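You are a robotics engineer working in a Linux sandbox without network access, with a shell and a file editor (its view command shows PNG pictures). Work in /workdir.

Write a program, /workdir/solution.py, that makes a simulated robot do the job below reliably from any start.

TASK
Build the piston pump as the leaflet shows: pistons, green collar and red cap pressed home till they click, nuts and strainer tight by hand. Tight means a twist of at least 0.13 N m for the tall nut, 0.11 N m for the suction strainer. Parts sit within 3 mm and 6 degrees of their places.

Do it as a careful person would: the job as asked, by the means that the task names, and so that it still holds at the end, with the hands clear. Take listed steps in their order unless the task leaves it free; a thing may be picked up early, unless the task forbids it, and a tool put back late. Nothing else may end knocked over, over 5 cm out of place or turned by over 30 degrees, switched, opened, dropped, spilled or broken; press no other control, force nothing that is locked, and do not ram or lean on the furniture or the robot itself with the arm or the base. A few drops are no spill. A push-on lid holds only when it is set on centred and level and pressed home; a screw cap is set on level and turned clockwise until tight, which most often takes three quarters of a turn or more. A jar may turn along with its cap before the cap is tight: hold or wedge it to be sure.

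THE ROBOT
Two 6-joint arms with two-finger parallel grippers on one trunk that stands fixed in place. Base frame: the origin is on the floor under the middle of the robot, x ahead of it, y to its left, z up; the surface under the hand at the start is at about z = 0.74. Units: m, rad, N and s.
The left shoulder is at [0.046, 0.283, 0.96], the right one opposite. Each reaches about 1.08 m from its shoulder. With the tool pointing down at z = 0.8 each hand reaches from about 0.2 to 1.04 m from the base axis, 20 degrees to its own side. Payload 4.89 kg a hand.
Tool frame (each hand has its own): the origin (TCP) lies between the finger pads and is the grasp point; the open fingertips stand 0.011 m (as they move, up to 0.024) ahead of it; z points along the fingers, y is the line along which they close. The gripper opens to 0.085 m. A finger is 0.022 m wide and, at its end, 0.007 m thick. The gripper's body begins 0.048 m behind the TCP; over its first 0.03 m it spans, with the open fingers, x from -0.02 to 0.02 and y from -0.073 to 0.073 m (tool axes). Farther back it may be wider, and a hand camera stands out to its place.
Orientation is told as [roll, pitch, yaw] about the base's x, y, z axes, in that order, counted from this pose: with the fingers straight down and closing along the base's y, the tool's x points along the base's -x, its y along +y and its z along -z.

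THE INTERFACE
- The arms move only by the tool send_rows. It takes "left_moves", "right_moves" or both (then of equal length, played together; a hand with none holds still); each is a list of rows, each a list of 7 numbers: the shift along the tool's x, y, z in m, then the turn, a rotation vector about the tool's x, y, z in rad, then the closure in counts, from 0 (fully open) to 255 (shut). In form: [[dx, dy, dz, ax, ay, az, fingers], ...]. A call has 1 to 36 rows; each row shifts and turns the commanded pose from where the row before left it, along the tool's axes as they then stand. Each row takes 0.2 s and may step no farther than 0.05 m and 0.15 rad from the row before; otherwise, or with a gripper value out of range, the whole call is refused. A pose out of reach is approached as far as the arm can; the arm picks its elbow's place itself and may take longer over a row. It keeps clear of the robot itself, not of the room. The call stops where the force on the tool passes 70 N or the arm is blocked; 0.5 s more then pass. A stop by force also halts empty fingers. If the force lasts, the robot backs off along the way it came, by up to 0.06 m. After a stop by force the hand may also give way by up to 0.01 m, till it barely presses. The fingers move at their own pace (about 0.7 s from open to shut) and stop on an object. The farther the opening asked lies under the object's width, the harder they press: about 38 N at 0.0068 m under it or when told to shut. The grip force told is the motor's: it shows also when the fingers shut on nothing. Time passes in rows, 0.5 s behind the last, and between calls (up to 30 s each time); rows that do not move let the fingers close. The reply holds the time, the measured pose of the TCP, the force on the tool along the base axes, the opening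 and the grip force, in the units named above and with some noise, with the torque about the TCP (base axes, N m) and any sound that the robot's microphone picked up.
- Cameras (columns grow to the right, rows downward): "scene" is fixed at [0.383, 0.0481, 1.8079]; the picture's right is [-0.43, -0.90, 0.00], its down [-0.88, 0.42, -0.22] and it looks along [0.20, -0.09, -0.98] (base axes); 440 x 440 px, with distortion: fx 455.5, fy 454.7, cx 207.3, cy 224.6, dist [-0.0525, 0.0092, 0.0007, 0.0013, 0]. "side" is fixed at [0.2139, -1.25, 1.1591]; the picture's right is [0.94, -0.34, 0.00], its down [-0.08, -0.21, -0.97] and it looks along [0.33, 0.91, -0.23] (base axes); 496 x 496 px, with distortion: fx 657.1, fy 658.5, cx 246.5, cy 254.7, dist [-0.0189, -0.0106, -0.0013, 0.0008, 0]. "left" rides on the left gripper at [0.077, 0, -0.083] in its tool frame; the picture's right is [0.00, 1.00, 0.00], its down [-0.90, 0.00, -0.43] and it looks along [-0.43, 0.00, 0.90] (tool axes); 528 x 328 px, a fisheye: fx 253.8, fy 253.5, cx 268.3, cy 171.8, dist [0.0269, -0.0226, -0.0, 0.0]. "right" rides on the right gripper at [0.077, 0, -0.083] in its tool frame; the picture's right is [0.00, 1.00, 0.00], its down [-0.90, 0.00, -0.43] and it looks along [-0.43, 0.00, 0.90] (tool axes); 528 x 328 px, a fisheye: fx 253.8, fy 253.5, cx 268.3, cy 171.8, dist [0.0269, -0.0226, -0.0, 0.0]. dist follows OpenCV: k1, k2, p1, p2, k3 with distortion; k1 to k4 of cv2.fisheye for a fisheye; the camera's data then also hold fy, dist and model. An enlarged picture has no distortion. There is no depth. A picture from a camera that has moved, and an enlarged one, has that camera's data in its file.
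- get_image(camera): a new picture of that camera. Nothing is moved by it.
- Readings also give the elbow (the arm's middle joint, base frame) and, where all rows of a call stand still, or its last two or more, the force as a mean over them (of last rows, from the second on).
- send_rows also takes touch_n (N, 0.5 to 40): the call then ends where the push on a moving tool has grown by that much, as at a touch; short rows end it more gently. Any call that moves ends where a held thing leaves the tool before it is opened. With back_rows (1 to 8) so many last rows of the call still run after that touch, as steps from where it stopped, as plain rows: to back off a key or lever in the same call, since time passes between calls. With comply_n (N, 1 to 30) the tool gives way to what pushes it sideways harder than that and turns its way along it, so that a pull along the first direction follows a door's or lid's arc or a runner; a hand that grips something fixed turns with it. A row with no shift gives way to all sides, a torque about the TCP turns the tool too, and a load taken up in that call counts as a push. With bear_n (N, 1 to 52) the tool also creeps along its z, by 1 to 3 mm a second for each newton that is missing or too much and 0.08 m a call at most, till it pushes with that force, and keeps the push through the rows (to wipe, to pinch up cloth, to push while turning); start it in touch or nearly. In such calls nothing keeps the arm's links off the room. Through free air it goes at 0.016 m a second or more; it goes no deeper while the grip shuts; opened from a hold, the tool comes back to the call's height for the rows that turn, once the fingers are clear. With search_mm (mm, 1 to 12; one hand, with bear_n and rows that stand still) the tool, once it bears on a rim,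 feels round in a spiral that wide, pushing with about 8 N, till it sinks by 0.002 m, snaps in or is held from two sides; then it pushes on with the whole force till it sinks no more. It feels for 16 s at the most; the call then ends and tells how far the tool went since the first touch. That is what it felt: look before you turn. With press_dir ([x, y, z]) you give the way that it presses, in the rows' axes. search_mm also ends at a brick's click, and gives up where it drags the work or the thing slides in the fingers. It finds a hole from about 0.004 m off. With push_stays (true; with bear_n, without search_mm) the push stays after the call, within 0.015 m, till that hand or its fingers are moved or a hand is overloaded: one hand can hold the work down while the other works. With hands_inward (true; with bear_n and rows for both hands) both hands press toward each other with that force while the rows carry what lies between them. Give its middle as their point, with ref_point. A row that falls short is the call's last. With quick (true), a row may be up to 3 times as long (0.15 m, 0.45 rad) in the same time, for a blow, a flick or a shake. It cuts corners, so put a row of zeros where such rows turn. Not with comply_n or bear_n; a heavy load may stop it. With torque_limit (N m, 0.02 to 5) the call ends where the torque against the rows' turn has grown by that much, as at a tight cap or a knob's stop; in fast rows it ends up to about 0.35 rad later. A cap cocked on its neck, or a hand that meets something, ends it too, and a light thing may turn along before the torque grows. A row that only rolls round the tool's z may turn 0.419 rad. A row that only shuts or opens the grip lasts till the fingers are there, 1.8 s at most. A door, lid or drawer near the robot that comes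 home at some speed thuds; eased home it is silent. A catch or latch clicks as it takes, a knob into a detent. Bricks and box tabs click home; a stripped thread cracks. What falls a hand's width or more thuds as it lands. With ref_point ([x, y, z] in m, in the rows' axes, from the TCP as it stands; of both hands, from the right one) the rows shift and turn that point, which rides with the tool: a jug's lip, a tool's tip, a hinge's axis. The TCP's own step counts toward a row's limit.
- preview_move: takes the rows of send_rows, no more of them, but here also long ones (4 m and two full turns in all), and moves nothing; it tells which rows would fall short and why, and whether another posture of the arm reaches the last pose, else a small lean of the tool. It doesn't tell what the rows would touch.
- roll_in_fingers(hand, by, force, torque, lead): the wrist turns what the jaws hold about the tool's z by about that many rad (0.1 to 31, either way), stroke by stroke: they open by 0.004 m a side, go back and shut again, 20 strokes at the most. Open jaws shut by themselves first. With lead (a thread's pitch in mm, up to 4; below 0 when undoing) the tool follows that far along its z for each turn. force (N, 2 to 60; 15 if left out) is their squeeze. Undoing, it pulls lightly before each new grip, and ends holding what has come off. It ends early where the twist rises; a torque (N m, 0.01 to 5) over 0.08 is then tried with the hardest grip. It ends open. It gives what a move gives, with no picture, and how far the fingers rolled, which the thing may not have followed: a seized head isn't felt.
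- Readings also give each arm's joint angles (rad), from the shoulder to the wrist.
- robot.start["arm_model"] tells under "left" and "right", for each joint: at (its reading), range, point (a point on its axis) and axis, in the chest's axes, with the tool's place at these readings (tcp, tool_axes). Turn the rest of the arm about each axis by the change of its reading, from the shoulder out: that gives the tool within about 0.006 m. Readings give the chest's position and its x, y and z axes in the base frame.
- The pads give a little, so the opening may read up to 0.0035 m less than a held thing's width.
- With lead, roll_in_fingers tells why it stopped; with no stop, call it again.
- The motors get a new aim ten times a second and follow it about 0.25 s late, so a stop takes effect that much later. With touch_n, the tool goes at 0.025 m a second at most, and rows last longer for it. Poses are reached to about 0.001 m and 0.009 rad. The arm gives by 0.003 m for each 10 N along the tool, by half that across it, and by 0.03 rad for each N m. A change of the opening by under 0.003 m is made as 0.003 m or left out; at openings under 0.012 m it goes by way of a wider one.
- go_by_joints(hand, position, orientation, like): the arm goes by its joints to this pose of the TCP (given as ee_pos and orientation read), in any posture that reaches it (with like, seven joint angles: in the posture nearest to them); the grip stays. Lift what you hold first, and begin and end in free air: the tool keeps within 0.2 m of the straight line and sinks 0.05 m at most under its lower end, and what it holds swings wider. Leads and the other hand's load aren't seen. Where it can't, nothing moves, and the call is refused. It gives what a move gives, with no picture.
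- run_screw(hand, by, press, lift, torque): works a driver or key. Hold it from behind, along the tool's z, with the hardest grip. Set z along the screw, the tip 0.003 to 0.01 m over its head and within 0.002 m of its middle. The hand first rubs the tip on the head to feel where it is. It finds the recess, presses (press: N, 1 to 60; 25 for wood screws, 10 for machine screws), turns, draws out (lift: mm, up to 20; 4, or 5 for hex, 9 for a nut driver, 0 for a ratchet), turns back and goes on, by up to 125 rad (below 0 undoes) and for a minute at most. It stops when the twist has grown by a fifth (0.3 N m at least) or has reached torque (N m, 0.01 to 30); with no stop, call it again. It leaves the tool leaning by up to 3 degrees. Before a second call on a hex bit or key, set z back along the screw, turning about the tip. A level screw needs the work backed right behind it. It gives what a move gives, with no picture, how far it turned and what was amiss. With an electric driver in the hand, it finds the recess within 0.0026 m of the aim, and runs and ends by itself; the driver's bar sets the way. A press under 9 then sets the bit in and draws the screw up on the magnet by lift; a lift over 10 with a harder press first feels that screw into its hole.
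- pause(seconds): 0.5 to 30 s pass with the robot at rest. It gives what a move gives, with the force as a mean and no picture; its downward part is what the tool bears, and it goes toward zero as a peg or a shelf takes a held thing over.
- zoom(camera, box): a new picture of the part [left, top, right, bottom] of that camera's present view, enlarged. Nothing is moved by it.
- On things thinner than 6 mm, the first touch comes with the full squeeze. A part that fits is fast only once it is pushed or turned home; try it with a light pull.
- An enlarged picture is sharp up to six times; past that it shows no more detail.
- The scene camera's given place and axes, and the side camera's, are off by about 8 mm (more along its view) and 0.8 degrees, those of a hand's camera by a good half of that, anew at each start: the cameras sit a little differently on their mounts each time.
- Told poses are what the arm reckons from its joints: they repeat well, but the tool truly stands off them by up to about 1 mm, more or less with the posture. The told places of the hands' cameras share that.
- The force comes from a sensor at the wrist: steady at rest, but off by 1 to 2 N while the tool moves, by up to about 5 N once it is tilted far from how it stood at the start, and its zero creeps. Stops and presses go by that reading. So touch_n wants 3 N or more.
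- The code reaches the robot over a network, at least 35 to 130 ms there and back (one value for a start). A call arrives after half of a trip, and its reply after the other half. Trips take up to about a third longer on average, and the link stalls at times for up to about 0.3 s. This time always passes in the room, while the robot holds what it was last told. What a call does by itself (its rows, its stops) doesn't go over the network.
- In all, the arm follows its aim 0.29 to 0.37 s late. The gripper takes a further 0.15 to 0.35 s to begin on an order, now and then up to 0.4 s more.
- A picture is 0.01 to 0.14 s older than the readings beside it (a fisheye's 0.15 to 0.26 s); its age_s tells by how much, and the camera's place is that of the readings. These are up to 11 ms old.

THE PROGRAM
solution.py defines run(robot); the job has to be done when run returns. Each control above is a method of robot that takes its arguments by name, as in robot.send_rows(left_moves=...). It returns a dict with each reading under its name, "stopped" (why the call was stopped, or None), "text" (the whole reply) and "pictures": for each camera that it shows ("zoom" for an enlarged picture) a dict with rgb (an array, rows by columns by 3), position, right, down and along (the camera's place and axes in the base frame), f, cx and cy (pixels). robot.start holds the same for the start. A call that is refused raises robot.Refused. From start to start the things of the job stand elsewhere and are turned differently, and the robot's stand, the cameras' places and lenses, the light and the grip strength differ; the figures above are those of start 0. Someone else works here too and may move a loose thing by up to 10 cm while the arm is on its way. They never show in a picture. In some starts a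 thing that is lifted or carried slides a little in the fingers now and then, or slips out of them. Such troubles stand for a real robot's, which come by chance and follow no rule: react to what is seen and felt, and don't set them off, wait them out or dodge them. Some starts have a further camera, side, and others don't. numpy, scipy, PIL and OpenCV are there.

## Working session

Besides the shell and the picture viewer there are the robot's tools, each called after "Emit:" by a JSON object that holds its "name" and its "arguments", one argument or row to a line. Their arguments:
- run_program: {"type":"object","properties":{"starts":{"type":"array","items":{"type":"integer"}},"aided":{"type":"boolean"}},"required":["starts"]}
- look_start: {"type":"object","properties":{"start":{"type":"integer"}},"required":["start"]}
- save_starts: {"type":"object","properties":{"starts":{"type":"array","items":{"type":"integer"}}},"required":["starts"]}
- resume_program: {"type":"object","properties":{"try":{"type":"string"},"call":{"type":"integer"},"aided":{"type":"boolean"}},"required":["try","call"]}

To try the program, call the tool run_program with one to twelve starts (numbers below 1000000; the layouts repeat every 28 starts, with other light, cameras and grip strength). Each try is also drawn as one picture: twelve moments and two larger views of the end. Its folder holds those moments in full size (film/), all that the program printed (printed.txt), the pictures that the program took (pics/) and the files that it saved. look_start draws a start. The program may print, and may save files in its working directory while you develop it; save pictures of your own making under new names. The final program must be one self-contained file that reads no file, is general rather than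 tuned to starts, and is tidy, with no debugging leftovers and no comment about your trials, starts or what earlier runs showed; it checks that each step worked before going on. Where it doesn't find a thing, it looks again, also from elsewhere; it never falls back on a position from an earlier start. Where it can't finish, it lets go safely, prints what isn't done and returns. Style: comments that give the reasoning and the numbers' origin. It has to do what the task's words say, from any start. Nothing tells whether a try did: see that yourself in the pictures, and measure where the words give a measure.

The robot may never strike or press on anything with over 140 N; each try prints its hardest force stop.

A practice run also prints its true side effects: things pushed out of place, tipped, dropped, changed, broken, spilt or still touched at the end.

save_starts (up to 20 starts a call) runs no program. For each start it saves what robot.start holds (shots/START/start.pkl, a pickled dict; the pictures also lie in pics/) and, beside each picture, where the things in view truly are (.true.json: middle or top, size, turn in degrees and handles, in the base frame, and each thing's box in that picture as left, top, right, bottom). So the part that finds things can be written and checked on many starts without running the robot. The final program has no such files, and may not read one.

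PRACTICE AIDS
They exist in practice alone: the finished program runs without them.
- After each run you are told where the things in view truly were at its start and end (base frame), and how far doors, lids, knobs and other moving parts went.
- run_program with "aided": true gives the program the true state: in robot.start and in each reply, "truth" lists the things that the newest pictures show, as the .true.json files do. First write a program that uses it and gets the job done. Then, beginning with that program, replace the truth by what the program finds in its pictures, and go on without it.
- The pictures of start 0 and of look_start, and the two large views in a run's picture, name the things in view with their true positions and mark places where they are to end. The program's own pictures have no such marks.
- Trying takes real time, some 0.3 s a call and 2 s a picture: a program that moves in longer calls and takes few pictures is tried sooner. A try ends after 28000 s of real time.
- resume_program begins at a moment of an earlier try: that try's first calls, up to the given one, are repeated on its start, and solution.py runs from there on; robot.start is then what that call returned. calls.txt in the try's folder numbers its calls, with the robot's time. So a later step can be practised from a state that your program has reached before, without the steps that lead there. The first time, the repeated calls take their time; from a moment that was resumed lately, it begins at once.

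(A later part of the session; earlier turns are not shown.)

```bash
cd /workdir && cat src/g_cell.py
```

```text
# ------------------------------------------------------------------------- moving about the bench

def thinned(points, step):
    return np.unique(np.round(points / step), axis=0) * step


class Bench:
    """The two hands, and what they know of the things around the housing."""
    GAP = 4.                                     # between a pad and the part, before the fingers close
    # Where to look for parts, from the housing: a first round covers the mat, the rest overlap it.
    SPOTS = ([(x, y) for y in (300, 80, -170, -430) for x in (100, -110)]
             + [(0, y) for y in (-500, -300, 0, 190, 450)] + [(230, y) for y in (350, 100, -150, -420)])

    def __init__(self, robot):
        self.hands = [Hand(robot, "left"), Hand(robot, "right")]
        self.active = self.hands[1]
        self.housing = pose((600, 0, 740))       # until it is found; the task gives the bench's height
        self.loose, self.fitted = [], []
        self.slots = set(SLOTS)                  # those of the rack that hold a piston
        self.bare, self.snags = np.zeros((0, 3)), np.zeros((0, 3))    # points of free mat; where fingers were stopped
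        self.leaflet = None                      # its pose, once it has been seen
        self.vain = []                           # each (kind, point) of a close look that did not find it
        self.album = {}                          # for a spot, the hand that looked at it and what it saw

    # ---- what is in the way

    def pump(self):
        """Points on the housing, its fixture and all that has been fitted, in the housing's axes."""
        fixture = [Shape(6.).polygon(rectangle(-a, a, -a, a), z).points for a, z in ((91, 7.3), (80, 16))]
        return np.vstack([*fixture, HOUSING.points, *[apply(step.place, step.kind.shape.points) for step in self.fitted]])

    def things(self, without=None):
        """The loose things and the pistons in the rack, but for one thing and what that holds."""
        loose = [thing for thing in self.loose if thing is not without]
        return loose + [Thing(PISTON, rack.frame @ SLOTS[y], rack.quality, rack=rack) for rack in loose if rack.kind is RACK for y in self.slots]

    def known(self, kind):
        return [thing for thing in self.things() if thing.kind is kind]

    def obstacles(self, without=None):
        """Points on top of everything that stands on the bench."""
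        return np.vstack([self.snags, apply(self.housing, self.pump()), *[thing.outline for thing in self.things(without)]])

    def solids(self, housing, without=None):
        """The (shape, pose) of the pump's parts and of the loose ones."""
        return [(HOUSING, housing), *[(step.kind.shape, housing @ step.place) for step in self.fitted],
                *[(thing.kind.shape, thing.frame) for thing in self.things(without) if thing.quality > LIKELY]]

    def room(self, frame, opening, obstacles):
        """How far the hand, coming down along its fingers to this pose, keeps from the obstacles. Its outline
        was measured: fingers 22 by 8 mm for the last 18 mm, widening to the knuckles; camera; body."""
        x, y, z = apply(inverse(frame), obstacles).T
        rise = z + tip_depth(opening)
        fingers = np.max([np.abs(x) - np.interp(rise, [18, 36, 38], [11, 13.5, 19.5]),
                          np.abs(y) - opening / 2 - np.interp(rise, [18, 48, 75], [8, 31, 42]), -rise,
                          np.minimum(opening / 2 - self.GAP - np.abs(y), 40 - rise)], axis=0)
        camera = np.max([np.abs(x + 83) - 20, np.abs(y) - 20, 77 - z], axis=0)
        return float(np.min([fingers, camera, np.maximum(np.hypot(x, y) - 58, 80 - z)], initial=99))

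    def bumps(self, frame):
        """Whether camera, knuckles, body or wrist come within 5 mm of the bench or the leaflet."""
        corners = [(*corner, z) for box, z in ((rectangle(-103, 0, -20, 20), 77), (rectangle(-20, 20, -70, 70), 50)) for corner in box]
        points = apply(frame, [*corners, *loop(45, 80), *loop(50, 150), *loop(60, 220)])
        hits = points[:, 2] < self.housing[2, 3] + 5
        if self.leaflet is not None:
            x, y, z = apply(inverse(self.leaflet), points).T
            hits |= (x > z * CARD_LEAN - 6) & (np.abs(y) < CARD_HALF + 5) & (z < CARD_TOP + 5)
        return hits.any()

    def strain(self, hand, frame, opening=0., obstacles=None):
        """How awkward a pose is for the hand; infinite if it cannot be taken."""
        spare, twist = hand.posture(frame)
        spare = min(spare, hand.spare_reach(shifted(frame, UP * 50)))
        # Leaning far over towards the robot, the forearm would come down to the bench.
        folded = tilt_of(frame) > 35 * DEG and frame[0, 2] < 0.49 * np.sin(tilt_of(frame))
        if spare < 3 or abs(twist) > hand.WOUND + 3 * DEG or folded or hand.cramped(frame) or self.bumps(frame):
            return np.inf
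        room = 8 if obstacles is None else min(self.room(frame, opening, obstacles), 8)
        ease = min(spare, hand.ARM - 165 - spare, 100) - 500 * hand.has_balked(frame)
        return np.inf if room < 0 else 8 - room + 2 - ease / 50 + 0.5 * abs(twist) + 0.3 * abs(yaw_of(frame))

    def around(self, point, without=None):
        """The obstacles near a point, continued down to the bench for the sake of a leaning hand."""
        tops = self.obstacles(without)
        tops = tops[np.linalg.norm((tops - point)[:, :2], axis=1) < 330]
        points = np.vstack([tops, *[thinned(tops, 3) - UP * depth for depth in range(15, 120, 15)]])
        return points[points[:, 2] > self.housing[2, 3]]

    def travel(self, hand, goal):
        """Up, across and down, no higher than what stands on the way asks for."""
        hang, spread = 25, 75 + 300 * np.sin(max(tilt_of(hand.aim), tilt_of(goal)))
        if hand.load:
            hang, spread = max(32, length(origin(hand.load.frame))), spread + hand.load.kind.radius
        here, there = origin(hand.aim), origin(goal)
        corners = []
        for end in (here, there) if self.leaflet is not None and abs(here[1] - there[1]) > 100 else ():
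            behind = apply(inverse(self.leaflet), end)[0] + 60
            if behind > 0:                       # a place beside the leaflet is left and entered from the front
                corners.append(end - behind * self.leaflet[:3, 0])
        route = [here, *corners, there]
        passed = np.vstack([np.linspace(a, b, 30) for a, b in zip(route, route[1:])])
        tops = self.obstacles()
        near = cKDTree(passed[:, :2]).query(tops[:, :2])[0] < spread
        height = max(tops[near, 2].max(initial=self.housing[2, 3]) + hang + 12, min(here[2], there[2]))
        legs = [hand.aim]
        for point, turned in zip(route, [hand.aim] * (len(route) - 1) + [goal]):
            legs.append(hand.within_reach(shifted(turned, np.r_[point[:2], max(point[2], height)] - origin(turned)), 3))
        hand.move(*[b for a, b in zip(legs, legs[1:] + [goal]) if not np.allclose(a, b, atol=0.01)] or [goal])

    def rest(self, hand):
        """Sends a hand out of the way, high up on its own side."""
        aside = pose((400, hand.sign * 550, 1050))
        if length(origin(hand.aim) - origin(aside)) > 20:
            self.travel(hand, aside)

    def use(self, hand):
        self.rest(self.hands[hand is self.hands[0]])
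        self.active = hand
        if hand.housing is not None:             # the two arms' reckonings differ by up to 3 mm
            self.housing = hand.housing

    def nearest_hand(self, frame):
        """The hand in use if it gets there with ease, else the one that has more reach to spare."""
        return max(self.hands, key=lambda hand: min(hand.spare_reach(frame), 100) + 30 * (hand is self.active)
                   + min(hand.sign * frame[1, 3] + 150, 0))

    # ---- looking

    def calibrate(self):
        """Finds the housing, and has each hand look at it from five sides."""
        right, found = self.hands[1], None
        self.use(right)
        for x, y in ((560, -100), (560, 150), (560, -350), (400, -100)):
            right.move(right.within_reach(pose((x, y, 1110))))
            found = find_housing(right.view((148, 0, 388, 240)), self.housing[2, 3])
            if found is not None:
                break
        else:
            raise Trouble("the housing was not found")
        self.housing = found
        for hand in self.hands[::-1]:
            self.use(hand)
            middle, views = apply(self.housing, UP * DECK), []
            for yaw, slant, distance in ((0, 25.5, 240), (0, 0, 240), (75, 25.5, 220), (0, 35, 320), (-75, 25.5, 220)):
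                self.travel(hand, hand.facing(middle, distance, yaw * DEG, slant * DEG))
                views.append(hand.look(middle, 190))
            hand.mount_error, hand.housing, share = calibrate(views, self.housing)
            if share < 0.6:
                raise Trouble(f"the {hand.side} camera could not be calibrated")
            deck = apply(hand.housing, np.vstack([loop(radius, DECK, 20) for radius in (30, 38, 45)]))
            hand.white = np.nanmedian(np.vstack([view.colours(deck) for view in views]), axis=0)
            self.housing = hand.housing

    def overlook(self, spot, hand=None):
        """A picture of 0.36 m of the bench about a spot, told from the housing; with the hand that took it."""
        point = origin(self.housing) + (*spot, 0)
        # The hand stays upright, 0.32 m over the bench, and never goes farther ahead than the housing's rim.
        frame = pose(point + (min(-8, 60 - spot[0]), 0, 320))
        hand = hand or self.nearest_hand(frame)
        self.use(hand)
        self.travel(hand, hand.within_reach(frame))
        hand.open_to(85)
        return hand, hand.look(point, 360)

    def survey(self, spot, kinds, thorough=True):
        """Notes what rests on mat and tray about a spot; if thorough, also faint matches and parts that have
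        fallen over."""
        hand, view = self.overlook(spot, self.album.get(spot, [None])[0])
        others = [thing.outline for thing in self.things() if (thing.rack or thing.kind not in [*kinds, TRAY]) and thing.quality > LIKELY]
        things = [thing for thing in things_in(view, kinds, [apply(hand.housing, self.pump()), *others], thorough)
                  if thing.quality > (FAINT if thorough else LIKELY) and self.worth_a_look(thing.kind, thing.middle)]
        self.loose = distinct(self.loose + things)
        self.bare = thinned(np.vstack([self.bare, free_mat(view)]), (30, 30, 20))
        return hand, view

    def misses(self, kind, point):
        return sum(other is kind and length((point - where)[:2]) < 12 for other, where in self.vain)

    def worth_a_look(self, kind, point):
        """Not so what is printed on the leaflet, nor a place that has been searched closely twice."""
        x, y, _ = (-1, 0, 0) if self.leaflet is None else apply(inverse(self.leaflet), point)
        return (x < 5 or abs(y) > CARD_HALF) and self.misses(kind, point) < 2

    def missing(self):
        had = [thing.kind for kind in KINDS for thing in self.known(kind) if thing.quality > LIKELY]
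        had += [step.kind for step in self.fitted]
        return [kind for kind in KINDS if had.count(kind) < kind.count]

    def take_stock(self):
        for aside in (0, 130, -130):
            if self.leaflet is None:
                near = origin(self.housing) + (210, aside, 0)
                self.travel(self.active, self.active.facing(near, 540, 0))
                self.leaflet = find_leaflet(self.active.look(near, 750), near)
        for spot in self.SPOTS[:8]:
            self.album[spot] = self.survey(spot, [kind for kind in KINDS if kind is not PISTON], thorough=False)
        for spot in self.SPOTS[8:]:
            if self.missing():
                self.survey(spot, self.missing())
        self.album[0, 0] = self.overlook((0, 0))

    def search(self, kind, near):
        """Looks for a part that is gone: near a point first, then farther and farther from it."""
        near = tuple((near - origin(self.housing))[:2])
        for spot in [near, *sorted(self.SPOTS, key=lambda spot: (spot not in self.album, length(np.subtract(spot, near))))]:
            if kind not in self.missing():
                return
            hand, view = self.survey(spot, self.missing())
            for thing in sorted(self.known(kind), key=lambda thing: -thing.quality):
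                if thing.quality <= LIKELY and kind in self.missing():
                    self.inspect(self.nearest_hand(pose(thing.middle)), thing, 0)
            if spot in self.album:               # what has come to lie on something shows as a change
                fitted = [apply(hand.housing @ step.place, step.kind.shape.points) for step in self.fitted if spot != (0, 0)]
                known = fitted + [thing.outline for thing in self.things() if thing.kind.radius < 30 and thing.quality > LIKELY]
                for pixel in arrivals(view, self.album[spot][1], kind, known)[:3]:
                    point = view.on_level(pixel, hand.housing[2, 3] + DECK / 2)
                    if kind in self.missing() and self.worth_a_look(kind, point):
                        self.vain += [(kind, point)] * 2
                        self.examine(hand, kind, view, pixel)
        if kind is PISTON and kind in self.missing():
            self.slots = set(SLOTS)              # the rack is to be counted anew

    def examine(self, hand, kind, view, pixel):
        """Looks from three sides at what a pixel showed, and notes the part if that is it."""
        bench = hand.housing[2, 3]
        over_pump = length((view.on_level(pixel, bench + DECK) - origin(hand.housing))[:2]) < 100
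        low, high = (view.on_level(pixel, bench + z) for z in (3, (100 if over_pump else 45) + kind.height / 2))
        middle, views = (low + high) / 2, []
        self.use(hand)
        for yaw, slant in ((0, 25), (-80, 28), (80, 28), (0, 5), (-40, 40), (40, 40)):
            frame = hand.facing(middle, 210 + 2 * kind.radius, yaw * DEG, slant * DEG)
            if len(views) < 3 and self.strain(hand, frame, 85, self.around(middle)) < np.inf:
                self.travel(hand, frame)
                views.append(hand.look(middle, 80 + 2 * max(kind.radius, kind.height / 2)))
        thing = views and stray(views, kind, low, high, self.solids(hand.housing))
        if thing and thing.quality > LIKELY:
            self.loose.append(Thing(kind, thing.frame, 1., None))
            self.vain = []

    def inspect(self, hand, thing, yaw):
        """Looks closely at a part, from two sides if need be, and corrects its pose. Forgets it if it is gone."""
        kind, obstacles, found = thing.kind, self.around(thing.middle), None
        top = thing.outline[:, 2].max()
        over = [hand.within_reach(pose((*thing.middle[:2], top + 50 + 1.5 * max(kind.radius, 20) + higher), turn), 8)
                for turn in (yaw, 0) for higher in (0, 30, 60)]
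        over = [frame for frame in over if self.strain(hand, frame) < np.inf and self.room(frame, 85, obstacles) > 8]
        self.use(hand)
        afar = [hand.facing(thing.middle, 250, 0, slant * DEG) for slant in (10, 25, 40)]
        for frame in over[:1] + [frame for frame in afar if not self.bumps(frame)][:1]:
            self.travel(hand, frame)
            hand.open_to(85)
            view = hand.look(thing.middle, max(85, 2.6 * kind.radius, 1.6 * kind.height))
            found = locate(view, kind, thing.middle, thing.level, 10)
            if found and found.quality > LIKELY:
                thing.frame, thing.quality = found.frame, found.quality
                if kind is RACK:
                    self.count_pistons(view, thing)
                return True
        self.loose.remove(thing)
        self.vain.append((kind, thing.middle))
        if found and found.quality > 0.2 and self.misses(kind, thing.middle) > 1 and kind is not RACK:
            self.examine(hand, kind, view, view.project(thing.middle))       # something is there: it may lean
        return False

    def count_pistons(self, view, rack):
        """A slot that shows neither a piston's head nor what lies under it is behind a finger: it counts as before."""
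        head, _ = PISTON.side.patches[0]
        full, empty = ({y for y, slot in SLOTS.items() if view.painted(rack.frame @ slot, [(head, colours)]) > 0.5}
                       for colours in ("brass", "blue mat"))
        self.slots = (self.slots - empty) | full

    def oversee(self, hand):
        """Takes a picture of the pump. The housing has some play in its fixture and shifts under a push."""
        middle = apply(hand.housing, UP * DECK)
        self.travel(hand, hand.facing(middle, 240, 0))
        hand.open_to(85)
        view = hand.look(middle, 190)
        share, found = refine(view, HOUSING, hand.housing, [2, 2, 0, 0, 0, 0.02], others=self.solids(hand.housing)[1:])
        if share > 0.5:
            change = inverse(hand.housing) @ found
            for each in self.hands:
                each.housing = each.housing @ change
            self.housing = hand.housing
        return view
```

```bash
cd /workdir && cat src/h_fetch.py; cat wrap.py
```

```text
# ------------------------------------------------------------------------------- fetching a part

class Fetcher(Bench):
    def placing(self, hand, step, grip):
        """The hand's pose that puts the part, so held, in its place."""
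        place, turn = hand.housing @ step.place, yaw_of(grip.frame)
        if step.torque:                          # with the wrist wound back for a first stroke
            place = pose(origin(place), hand.WOUND - 10 * DEG - hand.twist(pose(origin(place))) - turn)
        elif step.yaw is not None:
            place = pose(origin(place), yaw_of(hand.housing) + step.yaw - turn)
        return place @ grip.frame

    def picks(self, thing, holds):
        """Of these holds, the ways to pick a part up as (strain, hand, grip), the easiest first."""
        obstacles = self.around(thing.middle, without=thing.rack or thing)
        ways = [(self.strain(hand, thing.frame @ grip.frame, grip.width + 2 * self.GAP, obstacles)
                 + (hand is not self.active) + grip.fault, hand, grip) for hand in self.hands for grip in holds]
        return sorted([way for way in ways if way[0] < np.inf], key=lambda way: way[0])

    def direct(self, thing, step):
        """The easiest (strain, hand, grip) that takes the part straight to its place, or None."""
        ways = [(strain + self.strain(hand, shifted(self.placing(hand, step, grip), UP * step.entry)) + 10 * abs(grip.frame[1, 2]), hand, grip)
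                for strain, hand, grip in self.picks(thing, ready_grips(thing))]
        return min([way for way in ways if way[0] < np.inf], key=lambda way: way[0], default=None)

    def relays(self, thing):
        """The ways to pick a part up in order to put it down again: (quarter turns then left, hand, grip), best first."""
        near = [(shape, inverse(where)) for shape, where in self.solids(self.housing, thing.rack or thing)
                if length(origin(where) - thing.middle) < 180]

        def solid(points):
            return sum(shape.contains(apply(into, points)) for shape, into in near) + (points[..., 2] < self.housing[2, 3]) > 0
        ways = [(round(thing.kind.quarter_turns(grip.attitude())), hand, grip) for _, hand, grip in self.picks(thing, any_grips(thing, solid))]
        return sorted(ways, key=lambda way: way[0])

    def rests_for(self, hand, grip, near, without=None):
        """Poses on the free mat in which the hand can put the part down, the nearest first."""
        room, attitude = cKDTree(self.obstacles(without)[:, :2]).query(self.bare[:, :2])[0], grip.attitude()
        spots = self.bare[room > grip.kind.radius + 30, :2]
        for spot in sorted(spots, key=lambda spot: length(spot - near[:2])):
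            rests = [pose((*spot, hand.housing[2, 3]), turn) @ attitude for turn in span(np.pi, 30 * DEG)[1:]]
            rest = min(rests, key=lambda rest: self.strain(hand, rest @ grip.frame))
            if self.strain(hand, rest @ grip.frame) < np.inf:
                if self.strain(hand, rest @ grip.frame, grip.width + 7, self.around(origin(rest), without)) < np.inf:
                    yield rest

    def plan(self, thing, step):
        """The hand and grip to pick a part with, and where to put it down first if it cannot go straight to its
        place: because it lies askew or on something, or is out of reach of the hand that gets to the pump."""
        way = thing.level is not None and self.direct(thing, step)
        if way:
            return *way[1:], None
        relays = self.relays(thing)
        for left in (0, 1, 2):
            for _, hand, grip in [way for way in relays if way[0] == left][:6]:
                for rest in islice(self.rests_for(hand, grip, thing.middle, thing), 12 if left else None):
                    moved = Thing(thing.kind, rest)
                    if any(way[0] < left for way in self.relays(moved)) if left else self.direct(moved, step):
                        return hand, grip, rest
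        return None, None, None

    def grasp(self, hand, thing, grip):
        """Lowers the open fingers round a part and closes them."""
        kind, pick = thing.kind, thing.frame @ grip.frame
        before = pick @ pose(UP * grip.rise())
        hand.open_to(grip.width + 2 * self.GAP)
        self.travel(hand, before)
        hand.settle(before)
        self.loose, self.vain = [other for other in self.loose if other is not thing], []
        if kind is not PISTON and thing.level is not None:        # of these too much may now be hidden
            view = hand.look(thing.middle, max(85, 2.6 * kind.radius))
            look = kind.look(thing.frame)
            scores, count = edge_scores(view, look.shape, thing.frame, grid(1.4, 0.7), 0.7)
            if count and scores.max() < 0.3 * look.clarity:
                raise Trouble(f"the {kind.name} is no longer where it was")
        if hand.feel(pick, step=3) > 1.5:
            tips = [(0, side * (hand.opening / 2 + 4), -tip_depth(hand.opening)) for side in (-1, 1)]
            self.snags = np.vstack([self.snags, apply(hand.pose, tips)])
            raise Trouble(f"the fingers met something on their way to the {kind.name}")
        # The hand has arrived a little off, which counts except across the pads: they centre the part.
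        miss = inverse(pick) @ hand.pose
        hand.load = Grip(kind, grip.width, grip.frame @ shifted(miss, (0, -miss[1, 3], 0)))
        slot = {y for y in self.slots if thing.rack and np.allclose(thing.rack.frame @ SLOTS[y], thing.frame)}
        self.slots -= slot
        hand.open_to(0)
        if slot:
            if hand.feel(shifted(hand.aim, -17 * thing.frame[:3, 2]), touch=10, step=3) > 3:
                hand.let_go()
                self.slots |= slot
                raise Trouble("the piston did not come out of the rack")
            hand.clear = hand.aim

    def put_down(self, hand, rest):
        kind, goal = hand.load.kind, rest @ hand.load.frame
        self.travel(hand, shifted(goal, UP * 20))
        hand.feel(shifted(goal, -UP * 10), step=3)
        self.loose.append(Thing(kind, rest))
        hand.let_go()

    def drag(self, thing):
        """Draws a part that leaves the fingers no room out into the open, the shut fingertips lightly on its top."""
        self.snags = np.zeros((0, 3))
        points, obstacles = thing.outline, self.around(thing.middle, without=thing)
        top = points[points[:, 2] > points[:, 2].max() - 1].mean(axis=0) + UP * tip_depth(0)
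        walls, mat = cKDTree(obstacles[obstacles[:, 2] > points[:, 2].min() + 2, :2]), cKDTree(self.bare[:, :2])

        def openness(way):
            gaps = [walls.query((points + way * share)[:, :2])[0].min() for share in (0.2, 0.5, 1, 1.5)]
            return np.minimum(gaps, 25).sum() - mat.query((thing.middle + way)[:2])[0] / 5
        way = max(loop(25, 0, 24), key=openness)
        starts = [pose(top + way * share, yaw) for share in (0.1, 0.25) for yaw in span(90 * DEG, 15 * DEG)]
        strain, hand, start = min([(self.strain(hand, start, 0, obstacles) + self.strain(hand, shifted(start, way), 0, obstacles), hand, start)
                                   for hand in self.hands for start in starts], key=lambda choice: choice[0])
        if strain == np.inf or thing.rack:
            raise Trouble(f"the fingers have no way to get at the {thing.kind.name}")
        self.use(hand)
        hand.open_to(0)
        self.travel(hand, shifted(start, UP * 6))
        self.loose.remove(thing)
        hand.feel(shifted(start, -UP * 4), touch=3, step=0.8)
        hand.feel(shifted(hand.aim, -UP * 1.5), touch=15)         # which presses with some 5 N
        hand.feel(shifted(hand.aim, way), touch=15, step=2)
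        hand.move(shifted(hand.aim, UP * 30))
        self.search(thing.kind, thing.middle + way)

    def fetch(self, step):
        """Finds a part for this step and picks it up; returns the hand that holds it."""
        kind, seen, searches = step.kind, None, 0
        for _ in range(20):
            while not self.known(kind) and searches < 2:
                self.vain, searches = [], searches + 1
                self.search(kind, origin(self.active.pose))
            if not self.known(kind):
                break
            # A stray is taken first, for it may be in the way.
            thing = max(self.known(kind), key=lambda thing: (thing.level is None, thing.quality > LIKELY, -(self.direct(thing, step) or [99])[0]))
            hand, grip, rest = self.plan(thing, step)
            looker, target = hand or self.nearest_hand(pose(thing.middle)), thing.rack or thing
            if seen != (looker, target) and thing.level is not None:      # a hand goes by its own camera
                seen = looker, target
                if not self.inspect(looker, target, yaw_of(thing.frame @ grip.frame) if grip else 0):
                    self.search(kind, thing.middle)
            elif hand is None:
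                self.drag(thing)
            else:
                self.use(hand)
                self.grasp(hand, thing, grip)
                if rest is None:
                    return hand
                self.put_down(hand, rest)
                seen = None
        raise Hopeless(f"no {kind.name} was found")

# ======================================================================= development wrapper
import io,os,pickle,time,traceback,base64,zlib
np.set_printoptions(suppress=True,linewidth=170,precision=2)
_LOG=open('log.txt','w'); _N=[0]; _T0=time.time()
def log(*a):
    _LOG.write(' '.join(str(x) for x in a)+'\n'); _LOG.flush()
_print=print; CAP_S=3300
def print(*a):
    log('PRINT',*a); _print(*a)
def six(f): 
    return np.r_[origin(f),Rotation.from_matrix(f[:3,:3]).as_euler('xyz')[::-1]/DEG]
NAMED={k.name:k for k in KINDS}
class _Proxy:
    def __init__(s,r): s.r=r; s.start=pickle.loads(zlib.decompress(base64.b64decode(STUB))) if STUB else r.start; s.Refused=r.Refused; s.job=None
    def __getattr__(s,name):
        def call(**k):
            _N[0]+=1
            if time.time()-_T0>CAP_S: print('TIME CAP'); raise _Stop()
            r=getattr(s.r,name)(**k)
            side=k.get('hand') or ('left' if 'left_moves' in k else 'right' if 'right_moves' in k else None)
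            a={q:(len(v) if q.endswith('moves') else np.round(v,2) if q in('press_dir','ref_point') else v) for q,v in k.items()}
            if name=='send_rows': a['c']=k[side+'_moves'][-1][6]
            line=f'{_N[0]} {name.replace("send_rows","")} '+' '.join(f'{q.replace("_moves","")}={v}' for q,v in a.items())
            if side and side+'_ee_pos' in r:
                h=[h for h in s.job.hands if h.side==side][0]; o=r[side+'_orientation']
                p=pose(np.array(r[side+'_ee_pos'])*1e3+h.offset,o[2],o[1],o[0]); H=h.housing if h.housing is not None else np.eye(4)
                line+=f" | t{r['time_s']:.0f} at{np.round(six(inverse(H)@p),1)} err{np.round(origin(p)-origin(h.aim),1)} F{np.round(r[side+'_wrist_force'],1)} Tq{np.round(r[side+'_wrist_torque'],2)} w{r[side+'_grip_width']*1e3:.1f} f{r[side+'_finger_force']}"
            txt=[l for l in r.get('text','').split('\n') if l.strip() and not l.startswith(('time_s','left_','right_','chest')) and 'joints allow' not in l]
            if name not in('zoom',): line+=' || '+' / '.join(txt)
            extra=[q for q in r if q not in s.start and q!='truth' and 'joints allow' not in q and 'mean force' not in q]
            if extra: line+=f' EXTRA {[(q,r[q]) for q in extra]}'
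            log(line); return r
        return call
os.makedirs('fits',exist_ok=True)
_view=Hand.view; _VIEWS=[]
def _v(s,box):
    v=_view(s,box); v.n=_N[0]; v.side=s.side; v.im=None
    pic=dict(rgb=v.rgb.astype(np.uint8),f=v.f,cx=v.centre[0],cy=v.centre[1],position=origin(v.told)/1e3,right=v.told[:3,0],down=v.told[:3,1],along=v.told[:3,2])
    pickle.dump(dict(pic=pic,hand=s.pose,opening=s.opening,mount=s.mount_error,white=s.white,housing=s.housing,side=s.side,fitted=len(_JOB[0].fitted)),open(f'fits/{v.n:04d}.pkl','wb'))
    cv2.imwrite(f'fits/{v.n:04d}.jpg',pic['rgb'][...,::-1])
    return v
Hand.view=_v
def _draw(view,t,others=()):
    im=view.rgb.astype(np.uint8)[...,::-1].copy(); P,_=t.kind.look(t.frame).shape.seen(t.frame,view,others)
    for u in view.project(apply(t.frame,P)): cv2.circle(im,(int(u[0]*16),int(u[1]*16)),14,(0,0,255),-1,cv2.LINE_AA,4)
    cv2.imwrite(f'fits/{view.n:04d}.jpg',im); pickle.dump((t.kind.name,t.frame),open(f'fits/{view.n:04d}.fit','wb'))
_loc=locate
def locate(view,kind,near,level,reach,fallen=True,others=()):
    t=_loc(view,kind,near,level,reach,fallen,others)
    if view.pixel_size(near)<.45:
        log(f'   fit@{view.n} {kind.name}',*((f'q {t.quality:.2f}','in housing',np.round(six(inverse(view.housing)@t.frame),1),'tilt',round(tilt_of(t.frame)/DEG)) if t else ('NONE',)))
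        if t: _draw(view,t)
    return t
_stray=stray
def stray(views,kind,low,high,others):
    t0=time.time(); t=_stray(views,kind,low,high,others)
    pickle.dump(([v.n for v in views],kind.name,low,high,[(k.name,w) if k else (None,w) for s,w in others for k in [next((k for k in KINDS if k.shape is s),None)]]),open(f'fits/{views[0].n:04d}.stray','wb'))
    log(f'   STRAY@{[v.n for v in views]} {kind.name} {time.time()-t0:.0f}s',*((f'q {t.quality:.2f}','middle',np.round(t.middle-origin(views[0].housing),1),'tilt',round(tilt_of(t.frame)/DEG)) if t else ('NONE',)))
    if t:
        for v in views: _draw(v,t,others)
    return t
_arr=arrivals
def arrivals(view,before,kind,known):
    r=_arr(view,before,kind,known); log(f'   arrivals@{view.n} vs {before.n}',[np.round(p) for p in r]); return r
_STEPS=leaflet(); leaflet=lambda:_STEPS
class _P(pickle.Pickler):
    def persistent_id(s,o):
        if isinstance(o,Kind): return ('kind',o.name)
        if isinstance(o,Step): return ('step',_STEPS.index(o))
        if isinstance(o,Hand): return ('hand',_JOB[0].hands.index(o))
        if isinstance(o,View): return ('view',dict(rgb=o.rgb.astype(np.uint8),f=o.f,cx=o.centre[0],cy=o.centre[1],position=origin(o.told)/1e3,right=o.told[:3,0],down=o.told[:3,1],along=o.told[:3,2]),o.hand_pose,85.,inverse(o.told)@o.camera,o.white,o.housing,o.n)
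        if isinstance(o,(Thing,Grip,Thread)): return (type(o).__name__,o.__dict__)
class _U(pickle.Unpickler):
    def persistent_load(s,p):
        if p[0]=='kind': return NAMED[p[1]]
        if p[0]=='step': return _STEPS[p[1]]
        if p[0]=='view': v=View(*p[1:7]); v.n=p[7]; return v
        if p[0]=='hand': return _JOB[0].hands[p[1]]
        o=object.__new__(globals()[p[0]]); o.__dict__.update(p[1]); return o
def _save(j):
    st=dict(hands=[{k:v for k,v in h.__dict__.items() if k!='robot'} for h in j.hands],fitted=len(j.fitted),
            rest={k:v for k,v in j.__dict__.items() if k not in('hands','fitted','mishaps')})
    b=io.BytesIO(); _P(b).dump(st)
    pickle.dump(dict(n=_N[0],blob=b.getvalue()),open(f'state{len(j.fitted):02d}.pkl','wb')); log(f'==== checkpoint {len(j.fitted)} call {_N[0]} real {time.time()-_T0:.0f}s')
class _Stop(BaseException): pass
class _Fitted(list):
    def append(s,x):
        list.append(s,x); _save(_JOB[0])
        if len(s)>=STOP: raise _Stop()
_JOB=[None]; _init=Job.__init__; _cal=Job.calibrate; _stock=Job.take_stock
def _i(j,robot):
    _init(j,robot); robot.job=j; _JOB[0]=j; j.fitted=_Fitted()
    if STATE:
        st=pickle.loads(zlib.decompress(base64.b64decode(STATE))); _N[0]=st["n"]; st=_U(io.BytesIO(st['blob'])).load(); log('==== checkpoint',st['fitted'],'resumed')
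        j.fitted=_Fitted(leaflet()[:st['fitted']]); j.__dict__.update(st['rest'])
        if isinstance(j.slots,list): j.slots={int(round(s[1,3])) for s in j.slots}
        for h,d in zip(j.hands,st["hands"]): h.__dict__.update(d)
def _c(j):
    if not STATE:
        _cal(j)
        for h in j.hands: log('cal',h.side,six(h.mount_error),six(h.housing),h.white)
def _s(j):
    if not STATE:
        _stock(j); log('stock',[(t.kind.name,round(t.quality,2),np.round(t.middle-origin(j.housing)),round(tilt_of(t.frame)/DEG)) for t in j.loose],'leaflet',None if j.leaflet is None else six(inverse(j.housing)@j.leaflet)); _save(j)
        if STOP==0: raise _Stop()
Job.__init__=_i; Job.calibrate=_c; Job.take_stock=_s
_run=run
def run(robot):
    try: _run(_Proxy(robot))
    except _Stop: pass
    except Exception: log(traceback.format_exc()); _print(traceback.format_exc()[-500:])
    _print('fitted',len(_JOB[0].fitted),'calls',_N[0],'real',round(time.time()-_T0))
_over=Bench.oversee
def _o(j,hand):
    h0=hand.housing; v=_over(j,hand); log('   housing moved',six(inverse(h0)@hand.housing)[[0,1,3]] if hand.housing is not h0 else 'NOT FOUND'); return v
Bench.oversee=_o

def _trace(cls,name,show=lambda r,*a:r):
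    f=getattr(cls,name)
    def g(j,*a,**k):
        r=f(j,*a,**k); log(f'   <{name}>',show(r,*a)); return r
    setattr(cls,name,g)
_trace(Job,'tamp',lambda r,h,s,*a:(s.kind.name,round(r,1),h.sounds)); _trace(Job,'insert',lambda r,h,s:(s.kind.name,round(r,1)))
_trace(Job,'tighten',lambda r,s:(round(r,2),round(_JOB[0].screwed[s].turned,2))); _trace(Job,'start_thread'); _trace(Job,'on_its_guide')
_trace(Job,'measure',lambda r,h:six(inverse(h.load.frame))); _trace(Job,'grasp',lambda r,h,t,g:(t.kind.name,six(inverse(h.load.frame))))
_trace(Job,'plan',lambda r,t,s:(t.kind.name,r[0] and r[0].side,r[1] and six(t.frame@r[1].frame)[3:],None if r[2] is None else six(inverse(_JOB[0].housing)@r[2])))
_trace(Job,'survey',lambda r,sp,k,*a:(np.round(sp),[(t.kind.name,round(t.quality,2),np.round(t.middle-origin(_JOB[0].housing)),round(tilt_of(t.frame)/DEG)) for t in _JOB[0].loose if t.kind in k] if len(k)<5 else ''))

_slid=slid
def slid(view,kind,held):
    r=_slid(view,kind,held); H=view.hand_pose
    k=scan(view,kind.shape,[H@held],grid(1.2,.6)@H[:3,:3].T,.7)
    log(f'   held@{view.n} {kind.name} kept {k[0][0] if k else -1:.2f}','' if r is None else f'SLID {six(r)} from {six(held)} score {agreement(view,kind.shape,H@r)[0]:.2f}')
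    im=view.rgb.astype(np.uint8)[...,::-1].copy()
    for f,c in ((H@held,(0,0,255)),)+(((H@r,(0,255,0)),) if r is not None else ()):
        for u in view.project(apply(f,kind.shape.seen(f,view)[0])): cv2.circle(im,(int(u[0]*16),int(u[1]*16)),14,c,-1,cv2.LINE_AA,4)
    cv2.imwrite(f'fits/{view.n:04d}.jpg',im)
    return r
import warnings; warnings.filterwarnings('ignore',message='Gimbal')

_fl=find_leaflet
def find_leaflet(view,near):
    r=_fl(view,near); im=view.rgb.astype(np.uint8)[...,::-1].copy()
    if r is not None:
        log('   leaflet score',scan(view,CARD,[r],grid(5,5),5)[0][0])
        for u in view.project(apply(r,CARD.points)): cv2.circle(im,(int(u[0]),int(u[1])),1,(0,0,255),-1)
    cv2.imwrite('leaflet.jpg',im); return r

_persist=Job.persist
def _p(j,action,mend):
    def w(f):
        def g():
            try: return f()
            except (ValueError,cv2.error): log('PRINT EXC',traceback.format_exc()); raise
        return g
    return _persist(j,w(action),w(mend))
Job.persist=_p
```

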